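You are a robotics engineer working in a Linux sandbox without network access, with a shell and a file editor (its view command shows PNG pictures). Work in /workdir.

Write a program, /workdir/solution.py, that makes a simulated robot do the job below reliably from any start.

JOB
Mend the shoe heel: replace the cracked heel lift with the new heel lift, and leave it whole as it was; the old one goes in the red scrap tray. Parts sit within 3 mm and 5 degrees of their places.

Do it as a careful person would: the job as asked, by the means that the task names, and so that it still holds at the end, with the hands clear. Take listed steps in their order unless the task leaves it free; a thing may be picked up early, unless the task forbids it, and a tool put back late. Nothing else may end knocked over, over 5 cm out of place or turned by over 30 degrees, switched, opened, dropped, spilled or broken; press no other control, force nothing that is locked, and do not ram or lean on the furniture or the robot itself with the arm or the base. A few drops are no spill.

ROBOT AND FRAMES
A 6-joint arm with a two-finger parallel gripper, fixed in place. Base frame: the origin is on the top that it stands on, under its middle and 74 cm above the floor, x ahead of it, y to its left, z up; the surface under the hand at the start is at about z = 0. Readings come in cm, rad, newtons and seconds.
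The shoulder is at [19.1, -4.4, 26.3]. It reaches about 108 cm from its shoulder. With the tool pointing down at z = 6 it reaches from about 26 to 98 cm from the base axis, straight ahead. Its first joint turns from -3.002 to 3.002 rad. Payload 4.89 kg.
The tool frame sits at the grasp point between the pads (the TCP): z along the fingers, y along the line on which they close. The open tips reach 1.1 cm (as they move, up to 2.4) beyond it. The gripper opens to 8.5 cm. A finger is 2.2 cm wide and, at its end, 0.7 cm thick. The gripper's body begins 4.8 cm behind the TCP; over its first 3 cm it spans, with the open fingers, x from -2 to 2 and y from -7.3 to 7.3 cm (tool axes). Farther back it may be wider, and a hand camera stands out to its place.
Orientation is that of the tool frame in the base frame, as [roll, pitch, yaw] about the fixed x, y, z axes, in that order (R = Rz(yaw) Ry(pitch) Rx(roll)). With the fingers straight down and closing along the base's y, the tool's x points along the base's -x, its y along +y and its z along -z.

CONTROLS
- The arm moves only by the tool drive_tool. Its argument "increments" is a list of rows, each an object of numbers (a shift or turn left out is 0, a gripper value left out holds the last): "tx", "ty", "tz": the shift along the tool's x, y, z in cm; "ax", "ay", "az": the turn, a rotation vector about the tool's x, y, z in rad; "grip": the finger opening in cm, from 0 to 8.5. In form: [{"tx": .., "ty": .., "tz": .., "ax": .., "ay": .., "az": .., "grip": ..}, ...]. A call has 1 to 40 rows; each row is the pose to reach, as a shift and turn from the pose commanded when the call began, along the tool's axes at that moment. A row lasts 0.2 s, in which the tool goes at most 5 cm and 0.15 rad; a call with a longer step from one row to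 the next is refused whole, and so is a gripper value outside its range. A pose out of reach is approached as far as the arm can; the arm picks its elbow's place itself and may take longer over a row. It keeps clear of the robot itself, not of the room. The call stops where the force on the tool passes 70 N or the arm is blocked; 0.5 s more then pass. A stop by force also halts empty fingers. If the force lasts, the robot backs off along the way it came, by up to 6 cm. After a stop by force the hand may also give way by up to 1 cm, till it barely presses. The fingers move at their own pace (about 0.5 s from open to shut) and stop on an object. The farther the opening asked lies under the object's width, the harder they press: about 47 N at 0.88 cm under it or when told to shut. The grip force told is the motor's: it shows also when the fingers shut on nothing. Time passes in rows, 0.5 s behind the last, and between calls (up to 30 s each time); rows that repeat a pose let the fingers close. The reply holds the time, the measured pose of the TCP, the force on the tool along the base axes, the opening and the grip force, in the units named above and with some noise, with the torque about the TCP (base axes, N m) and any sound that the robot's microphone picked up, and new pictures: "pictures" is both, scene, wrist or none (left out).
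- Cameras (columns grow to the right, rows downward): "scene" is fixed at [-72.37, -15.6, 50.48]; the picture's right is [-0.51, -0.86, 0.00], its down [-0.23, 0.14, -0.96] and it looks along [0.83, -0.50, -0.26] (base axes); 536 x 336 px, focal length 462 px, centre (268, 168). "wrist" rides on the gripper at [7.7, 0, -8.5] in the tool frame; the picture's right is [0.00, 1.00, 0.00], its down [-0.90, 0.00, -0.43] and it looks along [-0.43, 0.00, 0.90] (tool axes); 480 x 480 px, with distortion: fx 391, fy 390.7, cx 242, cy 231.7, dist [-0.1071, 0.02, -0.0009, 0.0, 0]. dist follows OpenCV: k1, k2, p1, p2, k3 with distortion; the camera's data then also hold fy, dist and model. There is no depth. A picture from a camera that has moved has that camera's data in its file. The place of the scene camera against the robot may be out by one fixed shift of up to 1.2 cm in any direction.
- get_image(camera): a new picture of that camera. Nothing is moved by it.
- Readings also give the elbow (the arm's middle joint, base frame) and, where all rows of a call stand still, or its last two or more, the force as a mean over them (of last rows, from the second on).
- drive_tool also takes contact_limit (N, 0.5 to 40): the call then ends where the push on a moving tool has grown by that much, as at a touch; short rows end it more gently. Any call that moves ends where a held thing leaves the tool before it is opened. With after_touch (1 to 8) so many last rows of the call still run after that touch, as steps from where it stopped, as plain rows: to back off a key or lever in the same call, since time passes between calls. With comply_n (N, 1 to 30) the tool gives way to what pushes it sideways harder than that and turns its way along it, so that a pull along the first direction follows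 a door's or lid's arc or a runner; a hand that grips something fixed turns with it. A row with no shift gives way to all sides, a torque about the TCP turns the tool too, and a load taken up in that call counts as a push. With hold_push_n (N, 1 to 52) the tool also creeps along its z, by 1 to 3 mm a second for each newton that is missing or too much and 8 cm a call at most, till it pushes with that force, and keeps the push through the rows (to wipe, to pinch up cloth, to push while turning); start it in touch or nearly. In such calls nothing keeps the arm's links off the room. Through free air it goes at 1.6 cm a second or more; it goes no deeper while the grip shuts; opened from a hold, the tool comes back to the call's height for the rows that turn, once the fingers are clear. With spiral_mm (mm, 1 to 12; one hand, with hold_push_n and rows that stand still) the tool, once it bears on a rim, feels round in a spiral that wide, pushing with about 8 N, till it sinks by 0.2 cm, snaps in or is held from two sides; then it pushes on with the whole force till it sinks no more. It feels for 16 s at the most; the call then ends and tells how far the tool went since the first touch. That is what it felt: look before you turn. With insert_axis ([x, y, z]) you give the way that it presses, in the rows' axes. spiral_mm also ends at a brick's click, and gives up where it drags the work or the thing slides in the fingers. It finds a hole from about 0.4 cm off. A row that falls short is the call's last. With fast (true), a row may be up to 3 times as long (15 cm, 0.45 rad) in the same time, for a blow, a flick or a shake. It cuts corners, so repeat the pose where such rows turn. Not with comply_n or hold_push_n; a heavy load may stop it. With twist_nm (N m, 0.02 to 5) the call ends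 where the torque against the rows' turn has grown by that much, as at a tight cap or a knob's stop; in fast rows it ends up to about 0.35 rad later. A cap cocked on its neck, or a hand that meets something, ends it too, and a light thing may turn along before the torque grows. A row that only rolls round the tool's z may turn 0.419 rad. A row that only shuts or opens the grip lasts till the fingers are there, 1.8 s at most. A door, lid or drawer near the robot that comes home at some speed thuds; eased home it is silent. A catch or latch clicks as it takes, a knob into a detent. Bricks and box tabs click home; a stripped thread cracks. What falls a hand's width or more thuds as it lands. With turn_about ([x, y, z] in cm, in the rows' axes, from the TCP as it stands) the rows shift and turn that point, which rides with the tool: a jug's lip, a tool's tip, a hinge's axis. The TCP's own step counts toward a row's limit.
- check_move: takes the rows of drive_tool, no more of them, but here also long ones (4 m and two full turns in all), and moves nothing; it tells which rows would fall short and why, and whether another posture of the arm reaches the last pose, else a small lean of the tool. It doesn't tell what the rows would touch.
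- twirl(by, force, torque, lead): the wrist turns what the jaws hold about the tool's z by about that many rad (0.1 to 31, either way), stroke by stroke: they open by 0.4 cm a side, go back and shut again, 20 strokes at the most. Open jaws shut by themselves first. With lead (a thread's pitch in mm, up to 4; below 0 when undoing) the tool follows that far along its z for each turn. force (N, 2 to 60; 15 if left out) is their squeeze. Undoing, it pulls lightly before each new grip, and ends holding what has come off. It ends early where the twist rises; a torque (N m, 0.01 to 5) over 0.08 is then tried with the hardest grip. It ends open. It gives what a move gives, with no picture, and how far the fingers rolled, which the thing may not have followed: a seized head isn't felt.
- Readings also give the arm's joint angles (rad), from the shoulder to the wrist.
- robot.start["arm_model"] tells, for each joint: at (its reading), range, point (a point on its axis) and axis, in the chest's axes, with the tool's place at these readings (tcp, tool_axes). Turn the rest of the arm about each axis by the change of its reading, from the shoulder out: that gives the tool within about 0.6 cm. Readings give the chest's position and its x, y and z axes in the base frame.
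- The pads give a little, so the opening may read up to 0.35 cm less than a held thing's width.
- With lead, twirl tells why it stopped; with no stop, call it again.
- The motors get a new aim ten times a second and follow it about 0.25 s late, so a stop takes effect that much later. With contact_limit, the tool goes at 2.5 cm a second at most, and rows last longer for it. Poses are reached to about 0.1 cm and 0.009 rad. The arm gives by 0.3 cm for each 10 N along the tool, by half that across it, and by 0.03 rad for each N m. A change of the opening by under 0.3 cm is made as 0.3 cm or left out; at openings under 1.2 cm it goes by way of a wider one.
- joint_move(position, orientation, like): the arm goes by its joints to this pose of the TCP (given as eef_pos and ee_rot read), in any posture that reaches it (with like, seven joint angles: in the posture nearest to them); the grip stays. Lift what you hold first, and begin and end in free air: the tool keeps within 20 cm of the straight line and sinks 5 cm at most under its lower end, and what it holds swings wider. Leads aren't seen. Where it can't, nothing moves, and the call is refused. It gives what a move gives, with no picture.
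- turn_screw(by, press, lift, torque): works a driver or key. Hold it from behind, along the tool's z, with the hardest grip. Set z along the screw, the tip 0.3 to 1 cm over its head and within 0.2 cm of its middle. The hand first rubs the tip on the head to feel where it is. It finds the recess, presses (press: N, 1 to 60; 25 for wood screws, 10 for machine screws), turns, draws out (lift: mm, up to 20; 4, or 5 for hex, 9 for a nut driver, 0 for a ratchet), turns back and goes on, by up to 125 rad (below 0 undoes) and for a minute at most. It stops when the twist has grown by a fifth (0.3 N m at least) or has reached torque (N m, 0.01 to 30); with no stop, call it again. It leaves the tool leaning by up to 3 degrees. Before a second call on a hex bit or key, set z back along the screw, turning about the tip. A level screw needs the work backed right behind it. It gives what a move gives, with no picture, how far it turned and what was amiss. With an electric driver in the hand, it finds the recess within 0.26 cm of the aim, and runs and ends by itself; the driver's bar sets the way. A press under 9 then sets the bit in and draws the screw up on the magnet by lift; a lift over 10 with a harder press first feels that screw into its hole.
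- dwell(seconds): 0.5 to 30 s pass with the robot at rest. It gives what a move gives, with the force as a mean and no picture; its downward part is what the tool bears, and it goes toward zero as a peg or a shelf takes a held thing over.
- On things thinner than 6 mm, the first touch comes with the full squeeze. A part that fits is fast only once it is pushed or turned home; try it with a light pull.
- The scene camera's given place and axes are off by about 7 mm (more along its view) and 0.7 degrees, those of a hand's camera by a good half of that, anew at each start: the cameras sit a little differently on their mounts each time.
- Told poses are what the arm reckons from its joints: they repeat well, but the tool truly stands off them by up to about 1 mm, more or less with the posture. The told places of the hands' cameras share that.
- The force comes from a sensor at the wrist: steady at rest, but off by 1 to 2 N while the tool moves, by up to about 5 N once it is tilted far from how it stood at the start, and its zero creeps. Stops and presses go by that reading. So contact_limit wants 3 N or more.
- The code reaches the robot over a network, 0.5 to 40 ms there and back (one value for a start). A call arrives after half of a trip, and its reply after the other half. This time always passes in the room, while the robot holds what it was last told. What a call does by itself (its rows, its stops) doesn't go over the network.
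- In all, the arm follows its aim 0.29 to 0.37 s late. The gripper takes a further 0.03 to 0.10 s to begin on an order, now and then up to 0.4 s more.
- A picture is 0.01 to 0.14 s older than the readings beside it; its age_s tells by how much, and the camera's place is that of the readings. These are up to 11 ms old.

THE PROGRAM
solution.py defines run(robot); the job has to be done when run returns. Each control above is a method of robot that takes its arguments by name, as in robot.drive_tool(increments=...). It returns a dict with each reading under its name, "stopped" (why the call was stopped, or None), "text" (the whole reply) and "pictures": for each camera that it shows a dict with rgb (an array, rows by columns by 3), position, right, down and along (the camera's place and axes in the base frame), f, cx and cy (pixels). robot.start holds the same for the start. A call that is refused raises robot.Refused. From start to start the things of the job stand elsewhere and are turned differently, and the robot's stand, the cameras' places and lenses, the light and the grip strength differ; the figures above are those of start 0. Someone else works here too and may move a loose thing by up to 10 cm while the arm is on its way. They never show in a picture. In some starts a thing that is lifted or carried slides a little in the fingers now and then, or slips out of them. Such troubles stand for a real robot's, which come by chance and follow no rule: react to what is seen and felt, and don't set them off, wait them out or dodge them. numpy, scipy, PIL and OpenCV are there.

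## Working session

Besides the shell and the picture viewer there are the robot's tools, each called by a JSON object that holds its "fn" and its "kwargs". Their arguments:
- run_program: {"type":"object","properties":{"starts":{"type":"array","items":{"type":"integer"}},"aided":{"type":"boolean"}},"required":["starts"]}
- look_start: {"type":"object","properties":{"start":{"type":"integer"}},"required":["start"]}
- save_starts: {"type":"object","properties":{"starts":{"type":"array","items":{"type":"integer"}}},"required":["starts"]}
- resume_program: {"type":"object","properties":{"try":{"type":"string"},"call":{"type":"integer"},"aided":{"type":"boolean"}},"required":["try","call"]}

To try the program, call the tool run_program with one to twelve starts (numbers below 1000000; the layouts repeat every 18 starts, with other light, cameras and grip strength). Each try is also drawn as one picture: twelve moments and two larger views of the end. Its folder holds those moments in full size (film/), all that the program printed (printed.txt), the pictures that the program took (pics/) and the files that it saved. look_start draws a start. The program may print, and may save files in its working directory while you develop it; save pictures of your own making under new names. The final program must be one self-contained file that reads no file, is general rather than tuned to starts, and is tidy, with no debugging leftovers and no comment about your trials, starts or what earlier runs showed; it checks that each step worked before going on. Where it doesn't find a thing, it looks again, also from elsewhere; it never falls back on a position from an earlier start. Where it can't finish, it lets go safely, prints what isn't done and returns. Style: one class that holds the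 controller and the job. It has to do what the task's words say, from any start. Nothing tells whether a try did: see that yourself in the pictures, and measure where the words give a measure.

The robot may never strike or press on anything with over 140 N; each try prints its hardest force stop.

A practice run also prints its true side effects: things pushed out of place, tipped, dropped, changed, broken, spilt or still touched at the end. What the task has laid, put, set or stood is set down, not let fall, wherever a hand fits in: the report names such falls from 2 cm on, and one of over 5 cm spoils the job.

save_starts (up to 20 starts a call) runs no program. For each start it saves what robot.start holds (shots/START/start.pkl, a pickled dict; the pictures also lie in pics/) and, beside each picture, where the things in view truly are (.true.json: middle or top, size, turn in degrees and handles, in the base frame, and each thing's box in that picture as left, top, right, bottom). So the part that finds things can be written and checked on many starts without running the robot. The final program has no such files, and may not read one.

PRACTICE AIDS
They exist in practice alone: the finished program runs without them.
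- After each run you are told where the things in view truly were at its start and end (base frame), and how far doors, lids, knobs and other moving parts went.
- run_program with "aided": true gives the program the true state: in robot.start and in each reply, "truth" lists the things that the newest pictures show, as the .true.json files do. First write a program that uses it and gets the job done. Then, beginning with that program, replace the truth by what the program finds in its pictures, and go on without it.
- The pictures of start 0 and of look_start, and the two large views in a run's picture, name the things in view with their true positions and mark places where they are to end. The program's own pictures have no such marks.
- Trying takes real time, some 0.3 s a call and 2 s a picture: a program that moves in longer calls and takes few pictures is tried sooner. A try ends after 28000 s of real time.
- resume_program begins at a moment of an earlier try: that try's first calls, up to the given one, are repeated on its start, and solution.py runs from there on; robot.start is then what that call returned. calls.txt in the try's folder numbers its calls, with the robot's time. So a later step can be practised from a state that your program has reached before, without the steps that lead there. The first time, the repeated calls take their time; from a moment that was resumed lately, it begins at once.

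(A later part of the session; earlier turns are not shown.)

```bash
cd /workdir && sed -n 420,860p src.py
```

```text
            found = tilted
    if found[0] < 0.65:
        on_edge = [pose(guesses[0][:3, 3], yaw, np.pi / 2) for yaw in turns(30)]
        found = best([found, search_lift(views, on_edge, (0.7, 0.7, 0.7, 0.3, 0.2, 0.2))])
    share, place = found
    return share, place @ OTHER_FACE if place[2, 2] < 0 else place


def feature_pairs(views):
    """For each two views, the sight lines of the features that both show."""
    sift, matcher = cv2.SIFT_create(contrastThreshold=0.012), cv2.BFMatcher()
    features = []
    for view in views:
        grey = cv2.normalize(view.rgb.mean(axis=2), None, 0, 255, cv2.NORM_MINMAX, cv2.CV_8U)
        marks, codes = sift.detectAndCompute(grey, np.uint8(view.clear))
        if len(marks) > 1:
            features.append((view, sight_lines(view, [np.subtract(m.pt, 0.25) for m in marks]), codes))
    pairs = []
    for (first, lines, codes), (second, other_lines, other_codes) in combinations(features, 2):
        good = [nearest for nearest, rival in matcher.knnMatch(codes, other_codes, k=2)
                if nearest.distance < 0.75 * rival.distance]
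        if good and np.linalg.norm(first.told[:3, 3] - second.told[:3, 3]) > 3:
            pairs.append((first.told, lines[[m.queryIdx for m in good]],
                          second.told, other_lines[[m.trainIdx for m in good]]))
    return pairs


def cross_lines(pairs, mount):
    """Where matched sight lines meet, by what angle they miss, and at what angle they cross."""
    points, misses, spreads = [], [], []
    for told, lines, other_told, other_lines in pairs:
        first, second = told @ mount, other_told @ mount
        a, b = lines @ first[:3, :3].T, other_lines @ second[:3, :3].T
        base, normal = second[:3, 3] - first[:3, 3], np.cross(a, b)
        spread = np.linalg.norm(normal, axis=1) + 1e-9
        distance = (np.cross(base, b) * normal).sum(axis=1) / spread ** 2
        points.append(first[:3, 3] + distance[:, None] * a)
        misses.append(normal @ base / np.sqrt((np.cross(base, a) ** 2 + np.cross(base, b) ** 2).sum(axis=1)))
        spreads.append(spread * (distance > 5))
    return np.vstack(points), np.concatenate(misses), np.concatenate(spreads)


def sloping_wall(points, table):
    """Where most points lie on one steep face, such as the leaflet's: that face down to the table, and a
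    wall that continues it upward and to both sides."""
    if len(points) < 20:
        return []
    middle = np.median(points, axis=0)
    fit = least_squares(lambda plane: (points - middle) @ (*plane[:2], -1) + plane[2], np.zeros(3), loss="cauchy")
    slope, rise = fit.x[:2], np.linalg.norm(fit.x[:2])
    if np.median(abs(fit.fun)) > 1.0 or rise < 0.7:
        return []
    foot = pose(middle + (0.0, 0.0, fit.x[2]), bearing(slope))
    foot = foot @ pose((table - foot[2, 3]) * np.array([1 / rise, 0.0, 1.0]))
    seen = apply(np.linalg.inv(foot), points[abs(fit.fun) < 1.0])[:, 1]
    return [apply(foot, (up / rise, along, up))
            for up, along in product(np.arange(0.5, 50.0, 2.0), np.arange(-50.0, 50.1, 2.0))
            if up > 12 or seen.min() - 2 < along < seen.max() + 2]


class HeelMender:
    """The arm's controller and the job."""

    def __init__(self, robot):
        self.robot = robot
        self.state = robot.start
        self.troubles = (Trouble, robot.Refused, ValueError, cv2.error)
        self.hints = cycle(self.shoe_hints())
        self.mount = np.eye(4)
        self.shoe = None
        self.scenery = np.zeros((0, 3))
        self.survey_views = []
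        self.stack = list(OLD_STACK)
        self.places = {}
        self.missing = [TRAY, NEW]
        self.failed_grasps = Counter()
        self.taken_spots = []
        self.held = None
        self.in_hand = np.eye(4)
        self.surveyed = self.scrapped = self.fastened = self.inspected = False

    # ----- moving -----

    @property
    def hand(self):
        tool = pose(self.state["eef_pos"], *self.state["ee_rot"][::-1])
        return tool @ HAND_TO_TOOL

    @property
    def table(self):
        return self.shoe[2, 3]

    def last_joint_at(self, goal):
        """About where the wrist's last joint stands at the goal, and the turn that takes it there."""
        hand, now = self.hand, self.state["joint angles"][-1]
        joint = wrap(now + twist(hand) - twist(goal))
        about = now - joint + wrap(bearing(goal[:3, 3]) - bearing(hand[:3, 3]))
        return joint, about + wrap(angles(goal)[0] - angles(hand)[0] - about)

    def row_to(self, goal):
        change = between(self.hand @ HAND_TO_TOOL, goal @ HAND_TO_TOOL)
        values = [*change[:3, 3], *Rotation.from_matrix(change[:3, :3]).as_rotvec()]
        return dict(zip(("tx", "ty", "tz", "ax", "ay", "az"), map(float, values)))

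    def rows_to(self, goal, step):
        """Rows for a straight way to the goal that turns the way the wrist allows."""
        start = self.hand
        shift, turn = goal[:3, 3] - start[:3, 3], angles(goal) - angles(start)
        turn[0] = self.last_joint_at(goal)[1]
        count = int(max(np.linalg.norm(shift) / step, np.linalg.norm(turn) / 0.12)) + 1
        return [self.row_to(pose(start[:3, 3] + share * shift, *(angles(start) + share * turn)))
                for share in np.arange(1, count + 1) / count]

    def in_bounds(self, goal):
        """Whether the wrist keeps off the robot's base and near the work, away from the room behind it."""
        wrist = goal @ pose((0.0, 0.0, WRIST_ABOVE))
        near = self.shoe is None or between(self.shoe, wrist)[0, 3] < SHOE_X[-1] + PAST_TOE
        return near and np.linalg.norm(wrist[:2, 3]) > OFF_BASE

    def can_reach(self, goal):
        """Whether the goal and the way to it lie within bounds and within the range of every joint."""
        way = [goal] if self.shoe is None else [raised(self.drawn_back(goal), 0.5), goal]
        joints = np.array([self.last_joint_at(stop)[0] for stop in way])
        if abs(joints).max() > 2.85 or np.ptp(joints) > np.pi or not self.in_bounds(way[0]):
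            return False
        unturned = pose(yaw=joints[0] - self.state["joint angles"][-1])
        rows = [self.row_to(stop @ unturned) for stop in way]
        return "fall short" not in self.robot.check_move(increments=rows)["text"]

    def drive(self, rows, **options):
        """Run rows; tells whether a touch or a blockage ended them."""
        self.state = self.robot.drive_tool(increments=rows, **options)
        self.fastened |= "snap" in self.state["text"]
        emptied = "left the tool" in str(self.state["stopped"])
        if self.held and (emptied or self.state["gripper_width"] < 4.5):
            raise self.lose(self.release(), "left the fingers")
        return bool(self.state["stopped"]) and not emptied

    def advance(self, goal, step, **options):
        """Go straight to the goal by `step` cm a row; tells whether something was met on the way."""
        for _ in range(4):
            rows = self.rows_to(goal, step)
            if self.drive((rows + rows[-1:] * 2)[:40], **options):
                return True
            if len(rows) <= 40 and np.linalg.norm(self.hand[:3, 3] - goal[:3, 3]) < 0.4:
                return False
        raise Trouble("the hand did not get where it should")

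    def move(self, goal, step=3.0, **options):
        if self.advance(goal, step, **options):
            raise Trouble("something was in the hand's way")

    def descend(self, goal):
        self.move(goal, 0.5, contact_limit=6.0)

    def feel(self, goal):
        """Go slowly until something is touched; tells whether it was."""
        return self.advance(goal, 0.15, contact_limit=4.5)

    def set_fingers(self, opening):
        self.drive([{"grip": float(opening)}] * 3)

    def drawn_back(self, goal):
        """The goal drawn back along the fingers till it lies above the shoe's height."""
        return goal @ pose((0.0, 0.0, max(0.0, self.table + TRAVEL_HEIGHT - goal[2, 3]) / goal[2, 2]))

    def rise(self):
        if self.shoe is not None and self.hand[2, 3] < self.table + TRAVEL_HEIGHT - 0.5:
            self.move(self.drawn_back(self.hand), 1.5)

    def travel(self, goal):
        """Go over the shoe's height to the goal, or to above it if it lies lower."""
        self.rise()
        self.move(self.drawn_back(goal))

    # ----- what stands where -----

    def layer(self, index):
        """The pose of the heel's layer, counted from the sole."""
        return raised(self.shoe, SEAT_HEIGHT + (index + 1) * LIFT_THICKNESS)

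    def fixtures(self):
        return np.vstack([apply(self.shoe, shoe_body(len(self.stack))), self.scenery])

    def obstacles(self, without=None):
        loose = [apply(place, tray_rim() if name == TRAY else lift_outline()[0])
                 for name, place in self.places.items() if name != without and name not in self.missing]
        return np.vstack([self.fixtures(), *loose])

    def lose(self, name, what):
        """Note that a thing has to be looked for; returns the trouble to raise."""
        if name not in self.missing:
            self.missing.append(name)
        return Trouble(f"the {name} {what}")

    def release(self):
        """Note that the held part is now loose; returns its name."""
        part, self.held = self.held, None
        self.places[part] = self.hand @ self.in_hand
        return part

    def on_table(self, place):
        return place[2, 3] < self.table + LIFT_THICKNESS + 0.05

    def in_tray(self, place):
        x, y, z = between(self.places[TRAY], place)[:3, 3]
        return tray_distance(x, y) < -2 and z < -0.5

    def robot_side(self):
        """The sign of the shoe's y on the side where the robot stands."""
        return np.copysign(1.0, np.linalg.inv(self.shoe)[1, 3])

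    def beside_heel(self):
        """The hand's pose at the height of travel, on the open side of the heel."""
        return self.shoe @ pose((GRIP_AHEAD, 9.0 * self.robot_side(), TRAVEL_HEIGHT))

    def over_pins(self):
        """The hand's pose with the held part just above the pins."""
        return raised(self.shoe, PIN_HEIGHT + 0.8 + LIFT_THICKNESS) @ np.linalg.inv(self.in_hand)

    # ----- looking -----

    def look(self):
        """A picture from the hand's camera, with the fingers masked out."""
        view = make_view(self.robot.get_image(camera="wrist")["pictures"]["wrist"])
        view.camera = view.told @ self.mount
        rows, columns = np.indices(view.clear.shape)
        middle, half_gap = view.lens[0, 2], 14 * self.state["gripper_width"] - 14
        view.clear[(rows > 262) & (abs(columns - middle) > half_gap) | (rows > 465)] = 0
        return view

    def below(self, view, level):
        """The view with all masked out that stands or is held well above a level."""
        points = self.fixtures()
        if self.held:
            face = apply(self.hand @ self.in_hand, lift_face(0.2))
            points = np.vstack([points, face, face - (0.0, 0.0, LIFT_THICKNESS)])
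        points = points[points[:, 2] > level + 1.5]
        radii = 0.7 * view.lens[0, 0] / np.linalg.norm(points - view.camera[:3, 3], axis=1)
        clear = view.clear.copy()
        for (column, row), radius in zip(project(view, points), radii):
            cv2.circle(clear, (int(column), int(row)), int(radius), 0, -1)
        return SimpleNamespace(**{**vars(view), "clear": clear})

    def station(self, target, height, heading, slope=0.35):
        """The upright hand at a height from which the camera sees the target `slope` ahead per cm down."""
        ahead = CAMERA_BEHIND - slope * (height + CAMERA_ABOVE - target[2])
        return pose((target[0], target[1], height), heading) @ pose((ahead, 0.0, 0.0))

    def look_at(self, target, earlier=()):
        """Look at a point past what stands about it, and from another side than the earlier views."""
        fixtures = self.fixtures()
        above = fixtures[fixtures[:, 2] > target[2] + 1.5] - target
        height = max(self.table + TRAVEL_HEIGHT, target[2] + 8)
        used = [unit(view.camera[:3, 3] - target) for view in earlier]
        choices = []
        for turn, slope in product(turns(20), (0.15,) if self.held else (0.2, 0.5, 0.8)):
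            goal = self.station(target, height, angles(self.hand)[0] + turn, slope)
            line = unit(apply(goal, (-CAMERA_BEHIND, 0.0, CAMERA_ABOVE)) - target)
            free = np.linalg.norm(np.cross(above, line), axis=1).min(initial=3.5)
            novelty = min([0.7, *(np.linalg.norm(line - other) for other in used)])
            choices.append((0.2 * abs(self.last_joint_at(goal)[1]) + slope - free - 6 * novelty, goal))
        for goal in ranked(choices):
            if clearance(goal, WIDE, self.scenery) > 4.5 and self.can_reach(goal):
                self.travel(goal)
                return [self.look()]
        return []

    def look_round(self, target, earlier=()):
        """Make up three views of a point from different sides."""
        views = list(earlier)
        for _ in range(3 - len(views)):
            views += self.look_at(target, views)
        return views

    # ----- surveying the shoe -----

    def shoe_hints(self):
        """Places to look for the shoe: behind leather in the scene picture, then all round."""
        view = make_view(self.robot.start["pictures"]["scene"])
        leather = cv2.morphologyEx(np.uint8(likeness(view.colour, "upper") > 0.4), cv2.MORPH_OPEN, np.ones((3, 3)))
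        _, _, stats, centres = cv2.connectedComponentsWithStats(leather)
        start = np.array(self.robot.start["eef_pos"])
        for blob, drop in product(1 + np.argsort(-stats[1:, cv2.CC_STAT_AREA])[:2], (27, 32, 22)):
            line = view.camera[:3, :3] @ sight_lines(view, [centres[blob]])[0]
            if line[2] < -0.05:
                yield view.camera[:3, 3] + line * (start[2] - drop - view.camera[2, 3]) / line[2]
        for turn in (0.0, -0.4, 0.4, -0.8, 0.8, -1.2, 1.2):
            for radius in (70, 50):
                heading = bearing(start) + turn
                yield np.array([radius * np.cos(heading), radius * np.sin(heading), start[2] - 27])

    def look_from_above(self, target):
        """Look at a point from no lower than the hand began, as closely as the arm reaches."""
        lowest = self.robot.start["eef_pos"][2]
        for back, extra in product((0, 8, 16, 24), (8, 0)):
            goal = self.station(target, lowest + extra, bearing(target), 0.42) @ pose((-back, 0, 0), 0, -back / 50)
            if self.can_reach(goal):
                self.move(goal)
                return [self.look()]
        return []

    @staticmethod
    def match_shoe(views, centre, half, heights, yaws, step):
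        """The best score of the tip and the sole at any of these heights, and the tip's pose."""
        shapes = [(TIP, lift_distance, 1.0), ("sole", sole_distance, 1.5)]
        return best(match(views, pose((*centre[:2], z)), half, step, shapes, yaws, 24.5) for z in heights)

    def find_shoe(self):
        """Get the shoe's pose to a cm or so."""
        heights = self.robot.start["eef_pos"][2] + HEEL_HEIGHT - np.arange(26.0, 51.0, 3.0)
        for hint in islice(self.hints, 20):
            views = self.look_from_above(hint)
            if not views:
                continue
            score, tip = self.match_shoe(views, hint, 30, heights, turns(8), 0.7)
            if score < 0.35:
                continue
            views += self.look_from_above(apply(tip, (8.0, 0.0, 0.0)))
            yaws = angles(tip)[0] + np.radians(np.arange(-12, 13, 2))
            score, tip = self.match_shoe(views, tip[:3, 3], 10, tip[2, 3] + np.arange(-7.0, 7.1), yaws, 0.4)
            if score > 0.55:
                self.shoe = raised(tip, -HEEL_HEIGHT)
                self.survey_views = views
                return
        raise Trouble("the shoe was not found")

    def circle_heel(self):
        """Pictures of the heel and the table round it from many sides."""
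        tip = apply(self.shoe, (0.0, 0.0, HEEL_HEIGHT))
        height, outward = self.table + SURVEY_HEIGHT, bearing(tip)
        leaning = pose((*tip[:2], height), outward) @ pose((-7.0, 0.0, 0.0), 0.0, -0.45)
        upright = [pose((*tip[:2], height), outward) @ pose((-2.0, 0.0, 0.0), turn)
                   for turn in (2.2, 1.1, 0.0, -1.1, -2.2, np.pi)]
        views = []
        for goal in [leaning] + sorted(upright, key=lambda goal: self.last_joint_at(goal)[0]):
            if self.can_reach(goal):
                self.move(goal)
                views.append(self.look())
        if len(views) < 4:
            raise Trouble("the heel is out of reach")
        return views

    def calibrate(self, views):
        """Work out how the camera truly sits on the hand; returns the points that several views show."""
        pairs = feature_pairs(views)
        if not pairs:
            raise Trouble("the pictures show too little to calibrate the camera by")
        usual = np.array([0.4, 0.4, 0.4, 0.008, 0.008, 0.008])

        def misfit(error):
            misses = cross_lines(pairs, pose(error[:3], *error[3:]))[1] * views[0].lens[0, 0]
            return np.concatenate([misses, 0.3 * error / usual])

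        error = np.zeros(6)
        for tolerance in (4.0, 1.5, 0.5):
            error = least_squares(misfit, error, loss="cauchy", f_scale=tolerance, x_scale=usual).x
        self.mount = pose(error[:3], *error[3:])
        for view in views:
            view.camera = view.told @ self.mount
        points, misses, spreads = cross_lines(pairs, self.mount)
        points = points[(abs(misses) < 0.002) & (spreads > 0.12)]
        if len(points) < 30:
            raise Trouble("the pictures show too little to calibrate the camera by")
        return points

    def map_scenery(self, points):
        """Keep the points on tall things about the shoe, fill the gaps, and wall off what lies behind them."""
        points = points[(points[:, 2] > self.table + 2.8) & (points[:, 2] < self.table + 40)]
        points = points[cKDTree(apply(self.shoe, shoe_body())).query(points)[0] > 3.5]
        points = np.unique(np.round(points / 0.7), axis=0) * 0.7
        points = points[cKDTree(points).query_ball_point(points, 2.5, return_length=True) > 3]
        gaps = points[cKDTree(points).query_pairs(8.0, output_type="ndarray")].mean(axis=1)
        self.scenery = np.unique(np.round(np.vstack([points, gaps, *sloping_wall(points, self.table)])), axis=0)

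    def measure_heel(self, views):
        """Get the shoe's pose to a millimetre from the outline of the tip and the dark lift."""
        tip = raised(self.shoe, HEEL_HEIGHT)
        yaws = angles(tip)[0] + np.radians(np.arange(-6, 7, 2))
        _, tip = self.match_shoe(views, tip[:3, 3], 2.5, tip[2, 3] + np.arange(-2.5, 2.6, 0.5), yaws, 0.2)
        for _ in range(2):
            share, tip = fit_lift(views, tip, (0.5, 0.5, 0.8, 0.1, 1e-4, 1e-4), 2 * LIFT_THICKNESS)
        if share < 0.5:
            raise Trouble("the heel's outline was not made out")
        self.shoe = raised(tip, -HEEL_HEIGHT)

    def touch_heel(self):
        """Touch the heel with the fingers nearly shut; returns the height of its top."""
        reach = finger_reach(PRESSING)
        on_top = self.layer(len(self.stack) - 1) @ pose((0.1, 0.0, reach))
        self.travel(on_top)
        self.set_fingers(PRESSING)
        if not self.feel(raised(on_top, -1.2)):
            raise Trouble("the heel's top was not felt")
        return self.hand[2, 3] - reach

    def survey(self):
        """Find the shoe, calibrate the camera, and note what else stands tall."""
        self.rise()
        self.set_fingers(WIDE)
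        self.shoe, self.mount = None, np.eye(4)
        self.find_shoe()
        views = self.circle_heel()
        self.survey_views += views
        points = self.calibrate(self.survey_views)
        self.measure_heel(views)
        error = self.touch_heel() - HEEL_HEIGHT - self.table
        self.shoe = raised(self.shoe, error)
        self.mount = between(views[-1].told, raised(views[-1].camera, error))
        self.map_scenery(points)
        self.surveyed = True

    # ----- finding loose things -----

    def spot(self, name, view):
        """The best match for a lift or the tray on the table in one view: its score and pose."""
        level = self.table + (TRAY_RIM if name == TRAY else LIFT_THICKNESS)
        camera, along = view.camera[:3, 3], view.camera[:3, 2]
        plane = pose(camera + along * (level - camera[2]) / along[2])
        return match([self.below(view, level)], plane, camera[2] - level, 0.25, *pattern(name))

    def search_points(self, name):
        """Where to look for a thing: where it was last, then farther and farther from there."""
        if name not in self.places:
            self.places[name] = best(self.spot(name, view) for view in self.survey_views)[1]
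        last = np.array([*self.places[name][:2, 3], self.table + LIFT_THICKNESS])
        across = np.multiply((28, 10, -8), self.robot_side())
        around = apply(self.shoe, grid((-20, -6, 8, 22), across, (LIFT_THICKNESS,)))
        return [last, *around[np.linalg.norm(around - last, axis=1).argsort()]]

    def find_tray(self):
        for target in self.search_points(TRAY):
            views = self.look_at(target)
            score, tray = best(self.spot(TRAY, view) for view in views)
            if 0.25 < score < 0.7:
                views = [self.below(view, tray[2, 3]) for view in self.look_round(tray[:3, 3], views)]
                score, tray = match(views, tray, 4.0, 0.25, *pattern(TRAY))
            if score > 0.55:
                self.places[TRAY] = tray
                return
        raise Trouble(f"the {TRAY} was not found")
```

```bash
cd /workdir && sed -n 860,1300p src.py
```

```text
        raise Trouble(f"the {TRAY} was not found")

    def examine(self, part, views, centre, half, heights, guesses=()):
        """How well a part fits the views within `half` of a point and at about these heights, and its pose."""
        if len(views) > 1:
            matches = [match(views, pose((*centre[:2], self.table + height)), half, 0.2, *pattern(part))
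                       for height in heights]
            likely = ranked((-score, raised(guess, 0.4)) for score, guess in matches if score > 0.15)
            if likely:
                share, place = fit_resting(views, [*likely[:2], *guesses])
                sunk = is_sunk(between(self.shoe, place), len(self.stack))
                if not sunk and part in [colour_name(view, place) for view in views]:
                    return share, place
        return 0.0, None

    def seek_on_shoe(self, part):
        """The fits of a part on the heel and on the sole."""
        for ahead in (2.0, 13.0):
            middle = apply(self.layer(2), (ahead, 0.0, 0.0))
            seat = self.layer(len(self.stack))
            yield self.examine(part, self.look_round(middle), middle, 7.0, np.arange(12.0, 17.1), [seat])

    def seek_on_table(self, part):
        """The fits of a part wherever something of its colour lies on the table."""
        for target in self.search_points(part):
            views = self.look_at(target)
            score, guess = best(self.spot(part, view) for view in views)
            if score > 0.25:
                middle = guess[:3, 3]
                views = self.look_round(middle, views if np.linalg.norm(middle - target) < 4 else [])
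                views = [self.below(view, middle[2] + 1.0) for view in views]
                yield self.examine(part, views, middle, 2.5, np.arange(0.5, 3.6, 0.5))

    def sight(self, part):
        """Look for a part till it is seen clearly, first where it is likeliest; returns the best fit."""
        shoe, table = self.seek_on_shoe(part), self.seek_on_table(part)
        at_heel = part in self.places and np.linalg.norm(between(self.layer(3), self.places[part])[:3, 3]) < 8
        found = (0.0, None)
        for fits in (islice(shoe, 1 if at_heel else 0), islice(table, 2), shoe, table):
            for fit in fits:
                found = best([found, fit])
                if found[0] > 0.55:
                    return found
        return found

    def find_part(self, part):
        share, place = self.sight(part)
        if share < 0.3:
            raise Trouble(f"the {part} was not found")
        if share <= 0.55:
            self.failed_grasps[part] = 2
        elif part in self.places and np.linalg.norm((place - self.places[part])[:3, 3]) > 1.5:
            self.failed_grasps[part] = 0
        if place[2, 3] < self.table + LIFT_THICKNESS + 0.22:
            place = pose((*place[:2, 3], self.table), angles(place)[0]) @ FLAT
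        self.places[part] = place
        error = between(self.layer(len(self.stack)), place)
        if np.linalg.norm(error[:3, 3]) < 0.35 and abs(angles(error)).max() < 0.1:
            self.stack.append(part)
            del self.places[part]

    def locate(self, name):
        """Look for a missing thing."""
        self.rise()
        if not self.held:
            self.set_fingers(WIDE)
        if name == TRAY:
            self.find_tray()
        else:
            self.find_part(name)
        self.missing.remove(name)

    # ----- handling lifts -----

    def choose_grasp(self, part):
        """The hand's pose and opening for a loose part, upright and from the round end where there is room.

        After one failure only the other two sides of the part are tried, and after two there is no grasp.
        """
        obstacles, choices = self.obstacles(without=part), []
        quarters = {0: (0, 1, 2, 3), 1: (1, 3)}.get(self.failed_grasps[part], ())
        for quarter, lean, opening in product(quarters, (0.0, -0.25, 0.25, -0.5, 0.5), (OPEN, EASED)):
            grasp = self.places[part] @ grasp_pose(0.0 if quarter % 2 else GRIP_AHEAD, quarter * np.pi / 2, lean)
            room = clearance(grasp, opening, obstacles)
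            if room > 0 and grasp[2, 2] > 0.8:
                cost = (0.0, 0.25, 0.2, 0.25)[quarter] + 0.5 * abs(lean) - 0.7 * opening - min(room, 1.0)
                choices.append((cost, (grasp, opening)))
        return next((choice for choice in ranked(choices) if self.can_reach(choice[0])), None)

    @staticmethod
    def way_out(place, obstacles):
        """A shift of up to 5 cm that takes a lift between low obstacles toward where the fingers have room."""
        near, choices = cKDTree(obstacles[obstacles[:, 2] < place[2, 3] + 3, :2]), []
        for length, heading in product((1.0, 2.0, 3.5, 6.0, 9.0, 13.0), turns(15)):
            way = np.array([np.cos(heading), np.sin(heading), 0.0])
            free = near.query(place[:2, 3] + np.outer(np.linspace(0.8, length, 8), way[:2]))[0].clip(max=3.0)
            ending = pose(length * way) @ place
            room = max(clearance(ending @ grasp_pose(0.0, yaw), EASED, obstacles) for yaw in turns(90))
            score = free.mean() + free.min() + 3 * min(room, 0.8) - 0.1 * abs(length - 3.5) + 0.5 * CHANCE.random()
            choices.append((score, min(length, 5.0) * way))
        return best(choices)[1]

    def begin_stroke(self, point, way, obstacles):
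        """Bring the shut fingers to above a point, with room for a stroke from there; returns their pose at it."""
        choices = []
        for x, y, heading, lean in CHANCE.uniform(-1, 1, (1500, 4)) * (1.0, 1.0, np.pi, 0.6):
            tips = pose(point + (x, y, 1.1 * abs(np.sin(lean))), heading, lean)
            touch = tips @ pose((0.0, 0.0, finger_reach(PRESSING)))
            room = min(clearance(goal, PRESSING, obstacles) for goal in (touch, pose(way) @ touch))
            if room > -0.6:
                choices.append((0.5 * abs(lean) + 0.3 * np.hypot(x, y) - min(room, 1.5), touch))
        for touch in ranked(choices)[:60]:
            if self.can_reach(touch) and self.can_reach(pose(way) @ touch):
                self.travel(touch)
                self.set_fingers(PRESSING)
                return touch
        raise Trouble("the fingers have no room to shift a loose part")

    def drag(self, place, obstacles):
        """Slide a lift toward free room, with the fingers pressed on its top."""
        way = self.way_out(place, obstacles)
        touch = self.begin_stroke(place[:3, 3], way, obstacles)
        if self.advance(touch @ pose((0.0, 0.0, 3.0)), 0.5, contact_limit=6.0) or self.feel(raised(touch, -1.0)):
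            self.drive([{}] * 3 + self.rows_to(pose(way) @ self.hand, 0.3), hold_push_n=6, contact_limit=20)

    def topple(self, place, obstacles):
        """Push over a lift that stands on its edge."""
        way = 7.0 * CHANCE.choice((-1, 1)) * unit(place[:3, 2] * (1, 1, 0))
        self.descend(self.begin_stroke(raised(place, 1.0)[:3, 3] - 0.65 * way, way, obstacles))
        self.advance(pose(way) @ self.hand, 0.5, contact_limit=6.0)

    def grip(self, part, place):
        opening = self.state["gripper_width"]
        self.set_fingers(GRIPPING)
        if not 4.6 < self.state["gripper_width"] < 5.5:
            self.set_fingers(opening)
            raise Trouble(f"the {part} was not gripped")
        self.held, self.in_hand = part, centred(between(self.hand, place))
        self.scrapped &= part != CRACKED

    def take(self, part, grasp, opening=OPEN):
        """Go to a loose part, make sure that it is still there, grip it and lift it."""
        self.missing.append(part)
        hold = between(self.places[part], grasp)
        self.travel(grasp)
        self.set_fingers(opening)
        self.descend(grasp @ pose((0.0, 0.0, 4.5)))
        view = self.below(self.look(), self.places[part][2, 3])
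        share, place = fit_lift([view], self.places[part], (0.4, 0.4, 1e-3, 0.15, 1e-4, 1e-4))
        if share < 0.4 or colour_name(view, place) != part:
            raise Trouble(f"the {part} is not where it was")
        self.descend(place @ hold)
        self.grip(part, place)
        self.missing.remove(part)
        del self.places[part], self.failed_grasps[part]
        self.rise()

    def pick_up(self, part):
        """Pick up a loose part; where that cannot be done, slide it elsewhere."""
        choice = self.choose_grasp(part)
        if choice is None:
            del self.failed_grasps[part]
            trouble = self.lose(part, "could not be gripped where it lay")
            shift = self.topple if self.places[part][2, 2] < 0.25 else self.drag
            shift(self.places[part], self.obstacles(without=part))
            raise trouble
        self.failed_grasps[part] += 1
        self.take(part, *choice)

    def set_down(self, place, opening):
        """Lower the held part till it is borne, about at this place, and let go."""
        goal = place @ np.linalg.inv(self.in_hand)
        self.descend(raised(goal, 1.8))
        if not self.feel(raised(goal, -1.2)):
            raise Trouble(f"nothing bore the {self.held}")
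        part = self.release()
        self.places[part] = place
        if self.hand[2, 3] > goal[2, 3] + 0.3:
            self.missing.append(part)
        self.set_fingers(opening)
        self.rise()

    def parking_spots(self, stance, next_grasp):
        """Poses for the held part on free table, those near the heel and the robot first."""
        obstacles = self.obstacles()
        near = cKDTree(np.vstack([obstacles, *self.taken_spots])[:, :2])
        views = [self.below(view, self.table) for view in self.survey_views]
        spots = apply(self.shoe, grid(np.arange(-18.0, 24.1, 2.0), np.arange(-28.0, 28.1, 2.0)))
        for spot in ranked((np.linalg.norm(spot - self.shoe[:3, 3]) + 0.4 * np.linalg.norm(spot[:2]), spot)
                           for spot in spots[near.query(spots[:, :2])[0] > 7.5]):
            if any(is_bare(view, spot + lift_face(1.5)) for view in views):
                for yaw in sorted(wrap(turns(45)), key=abs):
                    place = pose(spot, angles(self.shoe)[0] + yaw) @ stance
                    hands = [place @ np.linalg.inv(self.in_hand), place @ next_grasp]
                    if all(clearance(hand, OPEN, obstacles) > 1.2 and self.can_reach(hand) for hand in hands):
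                        yield place

    def park(self, stance=FLAT, next_grasp=GRASP):
        """Set the held part down on a bare spot of the table, with room for the next grasp."""
        place = next(self.parking_spots(stance, next_grasp), None)
        if place is None:
            self.taken_spots = []
            raise Trouble("no free spot was found on the table")
        spot = np.array([*place[:2, 3], self.table])
        self.taken_spots.append(spot)
        self.travel(place @ np.linalg.inv(self.in_hand))
        if not is_bare(self.below(self.look(), self.table), spot + lift_face(1.0)):
            raise Trouble("a spot on the table was not free")
        self.set_down(place, OPEN)
        self.taken_spots.pop()

    def turn_over(self):
        """Turn the held part over in two quarter turns, by way of its straight edge."""
        part = self.held
        for stance, face in ((FLAT, np.eye(4)), (ON_EDGE, OTHER_FACE)):
            self.park(stance, face @ SLANTED_GRASP)
            self.places[part] = self.places[part] @ face
            self.take(part, self.places[part] @ SLANTED_GRASP)
            self.travel(self.beside_heel())
        self.park()

    def scrap(self):
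        """Set the cracked lift down in the tray."""
        self.find_tray()
        obstacles, choices = self.obstacles(), []
        for x, y, yaw in product((-2, -1, 0, 1, 2), (-0.8, 0, 0.8), turns(30)):
            place = pose((x, y, TRAY_FLOOR - TRAY_RIM), yaw) @ FLAT
            goal = self.places[TRAY] @ place @ np.linalg.inv(self.in_hand)
            inside = -tray_distance(*apply(place, lift_outline()[0]).T[:2]).max() - 0.5
            room = min(clearance(goal, EASED, obstacles), inside)
            if room > 0:
                choices.append((0.05 * abs(self.last_joint_at(goal)[1]) + 0.6 * np.hypot(x, y) - min(room, 1.2), goal))
        goal = next(filter(self.can_reach, ranked(choices)), None)
        if goal is None:
            raise Trouble("the hand has no room at the tray")
        self.travel(goal)
        self.set_down(goal @ self.in_hand, EASED)
        self.scrapped = True
        self.missing = [TRAY, CRACKED]

    # ----- working on the heel -----

    def check_top(self):
        """Make sure from above the heel that its top layer is the one it should be."""
        part, place = self.stack[-1], self.layer(len(self.stack) - 1)
        seen = colour_name(self.look(), place)
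        if seen in self.places:
            self.places[seen] = place
            raise self.lose(seen, "lies on the heel")
        if seen != part:
            self.places[self.stack.pop()] = place
            raise self.lose(part, "is not on top of the heel")

    def grip_top(self):
        place = self.layer(len(self.stack) - 1)
        self.travel(place @ GRASP)
        self.set_fingers(OPEN)
        self.check_top()
        self.descend(place @ GRASP)
        self.grip(self.stack[-1], place)
        self.stack.pop()

    def leave_on_heel(self):
        self.stack.append(self.held)
        self.held = None
        self.set_fingers(OPEN)
        self.rise()
        self.check_top()

    def take_off(self):
        """Pull the top layer off the pins and set it aside."""
        self.grip_top()
        self.fastened = False
        self.move(self.over_pins(), 0.2 if self.held == TIP else 0.5)
        self.move(self.beside_heel())
        if self.held == CRACKED:
            self.scrap()
        else:
            self.park()

    def holds_well(self):
        """Whether the held part lies in the fingers so that it can go on the pins."""
        error = GRASP @ self.in_hand
        return abs(error[0, 3]) < 0.8 and abs(error[2, 3]) < 0.3 and abs(angles(error)).max() < 0.1

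    def measure_hold(self):
        """See how the held part lies in the fingers; returns the view."""
        view = self.look()
        share, seen = fit_lift([view], self.hand @ self.in_hand, (0.5, 0.2, 0.05, 1e-4, 0.1, 1e-4))
        if share > 0.4:
            self.in_hand = centred(between(self.hand, seen))
        if share <= 0.4 or not self.holds_well():
            raise Trouble(f"the {self.held} has shifted in the fingers")
        return view

    def thread(self):
        """Thread the held part on the pins."""
        goal = self.layer(len(self.stack)) @ np.linalg.inv(self.in_hand)
        self.move(self.over_pins(), 1.5)
        self.feel(raised(goal, -0.5))
        if self.hand[2, 3] - goal[2, 3] > 0.32:
            self.drive([{}] * 3, hold_push_n=8, spiral_mm=4)
        if self.hand[2, 3] - goal[2, 3] > 0.32:
            raise Trouble(f"the {self.held} did not go on the pins")
        self.leave_on_heel()

    def put_on(self, part):
        """Put a loose part on the heel; one that is held askew or upside down is first laid right."""
        self.pick_up(part)
        if not self.holds_well():
            self.park()
            return
        self.travel(self.beside_heel())
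        view = self.measure_hold()
        if part == TIP and not shows_tread(view, self.hand @ self.in_hand):
            self.turn_over()
        else:
            self.thread()

    def press_home(self):
        """Press the tip on till it snaps home; if no snap is heard, try it with a light pull."""
        if self.touch_heel() < self.table + HEEL_HEIGHT + 0.4:
            for _ in range(8):
                if self.fastened or self.state["wrist_force"][2] > 50:
                    break
                self.drive([{"tz": 0.1 * row} for row in range(1, 5)])
        self.rise()
        if not self.fastened:
            self.grip_top()
            self.fastened = self.advance(raised(self.hand, 0.8), 0.05, contact_limit=4.0)
            if not self.fastened:
                raise Trouble(f"the {TIP} did not snap home")
            self.leave_on_heel()

    def inspect(self):
        """Make sure that the heel stands as high as it did, and have the tray looked at once more."""
        error = self.touch_heel() - self.table - HEEL_HEIGHT
        self.rise()
        self.set_fingers(WIDE)
        if abs(error) > 0.25:
            self.fastened = False
            raise Trouble("the heel is not as high as it was")
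        self.check_top()
        self.inspected = True
        self.missing = [TRAY, CRACKED]

    # ----- the job -----

    def strays(self):
        """The loose parts that lie neither flat on the table nor rightly in the tray, the highest first."""
        return ranked((-place[2, 3], name) for name, place in self.places.items()
                      if not (name == TRAY or self.on_table(place) or name == CRACKED and self.in_tray(place)))

    def work(self):
        """Do the next thing that is to be done; tells whether there was one."""
        if not self.surveyed:
            self.survey()
        elif self.held:
            self.park()
        elif self.missing:
            self.locate(self.missing[0])
        elif self.strays():
            self.pick_up(self.strays()[0])
        elif tuple(self.stack) != NEW_STACK[:len(self.stack)]:
            self.take_off()
        elif not (self.scrapped and self.in_tray(self.places[CRACKED])):
            self.pick_up(CRACKED)
            self.scrap()
        elif len(self.stack) < len(NEW_STACK):
            self.put_on(NEW_STACK[len(self.stack)])
        elif not self.fastened:
            self.press_home()
        elif not self.inspected:
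            self.inspect()
        else:
            return False
        return True

    def give_up(self):
        """Lay down what is held, take the hand away and say what is left to do."""
        try:
            if self.held:
                self.travel(self.beside_heel())
                self.advance(raised(self.hand, -TRAVEL_HEIGHT), 0.5, contact_limit=4.5)
                self.release()
                self.set_fingers(OPEN)
            self.rise()
        except self.troubles as trouble:
            print(f"Setback: {trouble}.")
        for task, done in ((f"putting the {CRACKED} in the {TRAY}", self.scrapped and CRACKED not in self.missing),
                           (f"building the heel on the {NEW}", tuple(self.stack) == NEW_STACK),
                           (f"pressing the {TIP} home and checking the heel", self.fastened and self.inspected)):
            if not done:
                print(f"Not done: {task}.")

    def run(self):
        setbacks = Counter()
        for _ in range(MOST_STEPS):
            try:
                if not self.work():
                    print("The heel is mended and the cracked lift lies in the scrap tray.")
                    return
            except self.troubles as trouble:
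                print(f"Setback: {trouble}.")
                setbacks[str(trouble)] += 1
                if setbacks[str(trouble)] == MOST_REPEATS:
                    break
        self.give_up()


def run(robot):
    HeelMender(robot).run()
```

```bash
cd /workdir && ls dev && cat dev/lib.py dev/build.sh dev/sum.sh && cat dev/spy.py && ls && ls runs 2>/dev/null | tail -20
```

```text
ba.py
base.py
build.sh
cases.py
cloud.py
col.py
collect.py
drops.py
end.py
exp1.py
exp2.py
exp3.py
exp4.py
exp5.py
geo.py
hold.py
layouts.pkl
lib.py
m1.py
m2.py
m3.py
maps.py
probe.py
resid.py
show.py
spy.py
src_v1.py
src_v2.py
src_v3.py
src_v4.py
sum.sh
tile.py
treads.pkl
import sys, pickle, numpy as np, cv2
sys.path.insert(0,'/workdir')
import src
from src import *
def view(run,n):
    d=pickle.load(open('/workdir/runs/%s/v%03d.pkl'%(run,n),'rb'))
    class R: 
        start=d['tool']; Refused=RuntimeError
        def get_image(s,camera): return d
    j=HeelMender(R()); vars(j).update(d['job'])
    v=j.look(); v.truth=d['truth']; v.job=j
    return v
def truth(v,name):
    for t in v.truth:
        if name in t['name'] and 'centre' in t: return pose(np.add(t['centre'],(0,0,t['size'][2]/2)),np.radians(t['yaw']))
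def draw(v,places,scale=3,half=90,gain=1.5):
    c=project(v,places[0][None,:3,3])[0]
    M=np.float32([[scale,0,(half-c[0])*scale],[0,scale,(half-c[1])*scale]])
    im=cv2.warpAffine(np.clip(v.rgb*gain*(0.6+0.4*v.clear[...,None]),0,255).astype(np.uint8),M,(2*half*scale,)*2,flags=cv2.INTER_CUBIC)[...,::-1].copy()
    for p,col in zip(places,[(0,255,0),(255,0,255),(255,255,0)]):
        for dz in (0,1):
            for q in project(v,apply(p,lift_outline()[0]-(0,0,dz))):
                cv2.circle(im,tuple(np.round(M@[*q,1]).astype(int)),1,col,-1)
    return im
def S(v,p): 
    x=between(v.job.shoe,p); return '[%.2f %.2f %.2f|%.1f %.1f %.1f]'%(*x[:3,3],*np.degrees(angles(x)))
cd /workdir; cat src.py dev/spy.py | sed "s/DROPRATE/${1:-0}/; s/RESUMEFROM/${2:-}/" > solution.py; python3 -m py_compile solution.py
for r in "$@"; do echo "== $r $(tail -1 runs/$r/log.txt | cut -c1-10)"; grep -E "RAISED|heard: [^ps]|spiral|force stop|passed" runs/$r/log.txt | awk '{k=$0; sub(/^ *[0-9]+ +[0-9]+ +[a-z_]+ /,"",k); if(k!=p) print; p=k}' | cut -c1-170; done


# ---------------- development wrapper ----------------
import warnings; warnings.filterwarnings('ignore', 'Gimbal')
import pickle as _pk, time as _time, traceback as _tb
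_log = open('log.txt', 'w')
_DROP = DROPRATE
_rng = np.random.default_rng()
_RESUME = 'RESUMEFROM'.split()
_S = SimpleNamespace(n=0, t=0.0, depth=0, truth={}, job=None)
def _fmt(x):
    if isinstance(x, np.ndarray) and x.shape == (4, 4):
        j = _S.job
        if j is not None and j.shoe is not None and np.linalg.norm(x[:3, 3]) > 15:
            x = between(j.shoe, x); tag = 'S'
        else: tag = 'B'
        return tag + '[%.2f %.2f %.2f|%.1f %.1f %.1f]' % (*x[:3, 3], *np.degrees(angles(x)))
    if isinstance(x, np.ndarray): return str(x.round(2)) if x.size < 7 else 'arr%s' % (x.shape,)
    if isinstance(x, (float, np.floating)): return '%.2f' % x
    if isinstance(x, SimpleNamespace): return 'view%s' % getattr(x, 'n', '')
    if isinstance(x, (list, tuple)): return '(' + ', '.join(_fmt(y) for y in x[:8]) + ')'
    if callable(x): return x.__name__
    return str(x)
def _say(*a):
    _log.write('%3d %5.0f ' % (_S.n, _S.t) + ' ' * _S.depth + ' '.join(a) + '\n'); _log.flush()
class _Spy:
    def __init__(s, r):
        s.r = r; s.start = r.start; s.Refused = r.Refused
        _pk.dump(dict(r.start), open('start.pkl', 'wb'))
    def __getattr__(s, name):
        f = getattr(s.r, name)
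        def g(**k):
            j = _S.job
            if _DROP > 0 and name == 'drive_tool' and j.held and 'hold_push_n' not in k:
                rows = k['increments']
                length = np.linalg.norm([rows[-1].get(a, 0) for a in ('tx', 'ty', 'tz')])
                lateral = np.hypot(rows[-1].get('tx', 0), rows[-1].get('ty', 0)) > 3
                near = np.linalg.norm(between(j.shoe, j.hand)[:2, 3]) < 9
                if length > 1.5 and j.hand[2, 3] > j.table + 8 and _rng.random() < _DROP * (1.0 if lateral and near else 0.25):
                    i = _rng.integers(len(rows) - 2)
                    f(increments=rows[:i] + [dict(r, grip=5.7) for r in rows[i:i + 2]]); f(increments=[{'grip': 5.7}] * 3)
                    k = dict(increments=[{'grip': 4.0}] * 2); _S.n += 2
                    _say('INJECTED DROP', j.held, _fmt(j.hand), 'row', str(i), 'of', str(len(rows)))
            out = f(**k); _S.n += 1; _S.t = out.get('time_s', _S.t)
            for t in out.get('truth') or []:
                if 'centre' in t and ('heel lift' in t['name'] or 'tip' in t['name'] or 'tray' in t['name']):
                    v = (t['centre'], t['yaw'], t.get('tilt'))
                    if name == 'get_image' and _S.job.held and _S.job.held in t['name']:
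                        _say('   TRUE IN HAND', _fmt(between(_S.job.hand, pose(np.add(t['centre'], (0, 0, 0.5)), np.radians(t['yaw'])))), 'tilt', str(t.get('tilt')))
                    elif name == 'get_image' and _S.truth.get(t['name']) != v:
                        _S.truth[t['name']] = v
                        _say('   TRUTH', t['name'], _fmt(pose(np.add(t['centre'], (0, 0, t['size'][2] / 2)), np.radians(t['yaw']))), 'tilt', str(v[2]))
            if name == 'get_image':
                j = _S.job
                _pk.dump(dict(pictures=out['pictures'], truth=out.get('truth'), tool={a: b for a, b in j.state.items() if a != 'pictures'},
                              job={a: getattr(j, a) for a in ('mount', 'shoe', 'held', 'in_hand', 'places', 'stack', 'scenery')}), open('v%03d.pkl' % _S.n, 'wb'))
            elif name == 'check_move':
                if 'fall short' in out['text']: _say('check', out['text'].replace('\n', ' ')[17:90])
            else:
                extra = [x[:70] for x in out['text'].split('\n') if x.startswith(('heard', 'stopped', 'out of'))]
                if extra or abs(np.array(out['wrist_force'])).max() > 6:
                    _say('   *', name, _fmt(pose(out['eef_pos'], *out['ee_rot'][::-1]) @ HAND_TO_TOOL), 'F', str(out['wrist_force']), 'w', str(out['gripper_width']), str(out['grasp_force']), str(extra))
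            return out
        return g
def _wrap(f, name, method):
    def g(*a, **k):
        shown = a[1:] if method else a
        head = name + _fmt(shown if name != 'examine' else shown[:3])
        if name in _OPEN: _say(head); _S.depth += 1
        t = _time.process_time()
        try: out = f(*a, **k)
        except Exception as e:
            if name in _OPEN: _S.depth -= 1
            _say(name, 'RAISED', repr(e)); raise
        if name in _OPEN: _S.depth -= 1
        if name == 'spot' and a[2].n < 34: return out
        if name == 'look': out.n = _S.n; return out
        dt = _time.process_time() - t
        if name not in _OPEN or out is not None: _say(name if name in _OPEN else head, '->', _fmt(out), '(%.1fs)' % dt if dt > 1 else '')
        if name == 'survey': _say('mount', _fmt(a[0].mount), 'scenery', str(len(a[0].scenery)))
        if name in ('grip', 'measure_hold'): _say('in_hand', _fmt(a[0].in_hand), 'hand', _fmt(a[0].hand))
        if name == 'locate': _say('place', _fmt(a[0].places.get(a[1])), str(a[0].stack))
        if name in ('find_shoe', 'measure_heel', 'survey'): _say('shoe', str(a[0].shoe[:3, 3].round(2)), '%.1f' % np.degrees(angles(a[0].shoe)[0]))
        return out
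    return g
_QUIET = {'in_bounds', 'over_pins', 'way_out', 'strays', 'robot_side', 'seek_on_shoe', 'seek_on_table', 'look_round', 'leave_on_heel', 'find_part', 'find_tray', 'row_to', 'hand', 'table', 'last_joint_at', 'rows_to', 'can_reach', 'drive', 'move', 'set_fingers', 'rise', 'travel', 'station', 'shoe_hints', 'clearance', 'obstacles', 'feel', 'run', 'layer', 'is_bare', 'search_points', 'levels', 'room_for', 'heard', 'drawn_back', 'descend', 'fixtures', 'lose', 'release', 'in_tray', 'below', 'parking_spots', 'work', 'holds_well', 'map_scenery', 'advance', 'on_table', 'beside_heel', 'is_settled', 'match_levels', 'grip_top', 'check_top'}
_LEAF = {'look', 'match_shoe', 'look_from_above', 'calibrate', 'touch_heel', 'look_at', 'spot', 'choose_grasp', 'grip', 'measure_hold'}
_OPEN = set()
for _n, _f in list(vars(HeelMender).items()):
    if _n.startswith('_') or _n in _QUIET: continue
    if _n not in _LEAF: _OPEN.add(_n)
    if isinstance(_f, staticmethod): setattr(HeelMender, _n, staticmethod(_wrap(_f.__func__, _n, False)))
    elif callable(_f): setattr(HeelMender, _n, _wrap(_f, _n, True))
_fit = fit_lift
def fit_lift(views, guess, *a, **k):
    out = _fit(views, guess, *a, **k)
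    if len(views) == 1: _say('fit', _fmt(views), _fmt(guess), '->', _fmt(out))
    return out
_fr = fit_resting
def fit_resting(views, guess):
    out = _fr(views, guess); _say('rest', _fmt(views), '->', _fmt(out)); return out
_cn = colour_name
def colour_name(view, place):
    out = _cn(view, place)
    px = project(view, apply(place, lift_face(-0.5))); c = sample(view.colour, px)[sample(view.clear, px) > 0.99]
    _say('colour', _fmt(np.median(c, axis=0)) if len(c) else '', str(out)); return out
def run(robot):
    _S.job = j = HeelMender(_Spy(robot)) if not _RESUME else _resumed(robot)
    _S.job.run()
_travel = HeelMender.travel
def travel(self, goal):
    if len(self.scenery):
        a, b = self.drawn_back(self.hand), self.drawn_back(goal)
        turn = angles(b) - angles(a); turn[0] = self.last_joint_at(goal)[1]
        c = min(clearance(pose(a[:3, 3] + k * (b - a)[:3, 3], *(angles(a) + k * turn)), WIDE, self.scenery) for k in np.linspace(0, 1, 15))
        if c < 4: _say('PATH CLEARANCE %.1f' % c, _fmt(a), _fmt(b))
    _travel(self, goal)
HeelMender.travel = travel
_st = shows_tread
def shows_tread(view, place):
    global _DROP
    out = _st(view, place); _say('tread', str(out))
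    return out and _DROP != -1
_to = HeelMender.turn_over
def turn_over(self):
    global _DROP
    _to(self); _DROP = 0 if _DROP == -1 else _DROP
HeelMender.turn_over = turn_over

def _resumed(robot):
    import glob
    HeelMender.shoe_hints = lambda s: []
    j = _S.job = HeelMender(_Spy(robot)); folder = '/workdir/runs/' + _RESUME[0]
    d = _pk.load(open(folder + '/v%03d.pkl' % int(_RESUME[1]), 'rb')); vars(j).update(d['job'])
    for f in sorted(glob.glob(folder + '/v*.pkl')):
        e = _pk.load(open(f, 'rb'))
        if len(e['job']['scenery']): break
        v = make_view(e['pictures']['wrist']); v.camera = v.told @ j.mount; v.clear[262:, :] *= abs(np.arange(480) - 240) < 105; v.n = 0
        j.survey_views.append(v)
    if len(j.scenery) < 950: j.scenery = np.vstack([j.scenery, *sloping_wall(j.scenery, j.table)])
    j.surveyed = True; j.missing = [globals()[n] for n in _RESUME[2:]]; j.scrapped = CRACKED in j.places and j.in_tray(j.places[CRACKED])
    return j
_move = HeelMender.move
_tumbled = set()
def move(self, goal, *a, **k):
    if _DROP <= -2 and self.held and self.held not in _tumbled and np.allclose(goal, self.beside_heel()) and np.linalg.norm(between(self.shoe, self.hand)[:2, 3]) < 2:
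        _tumbled.add(self.held)
        ang = _rng.uniform(-np.pi, 0) if _DROP == -2 else _rng.uniform(0.5, 2.6)
        off = self.shoe[:3, :3] @ (_rng.uniform(0.5, 4) * np.array([np.cos(ang) * 0.6, np.sin(ang), 0]) + (0, 0, _rng.uniform(0, 1.5)))
        _move(self, pose(off) @ self.hand)
        _say('INJECTED DROP', self.held, _fmt(self.hand))
        self.robot.drive_tool(increments=[{'grip': 5.8}] * 4); self.set_fingers(4.0)
    _move(self, goal, *a, **k)
HeelMender.move = move
__pycache__
dev
pics
runs
sheet.py
shots
solution.py
src.py
start0
view
022_start52
022_start54
022_start55
022_start56
022_start57
023_start55
024_start54
025_start54
026_start58
026_start59
026_start60
026_start61
026_start62
026_start69
027_start63
027_start64
027_start65
027_start66
027_start67
027_start70
```

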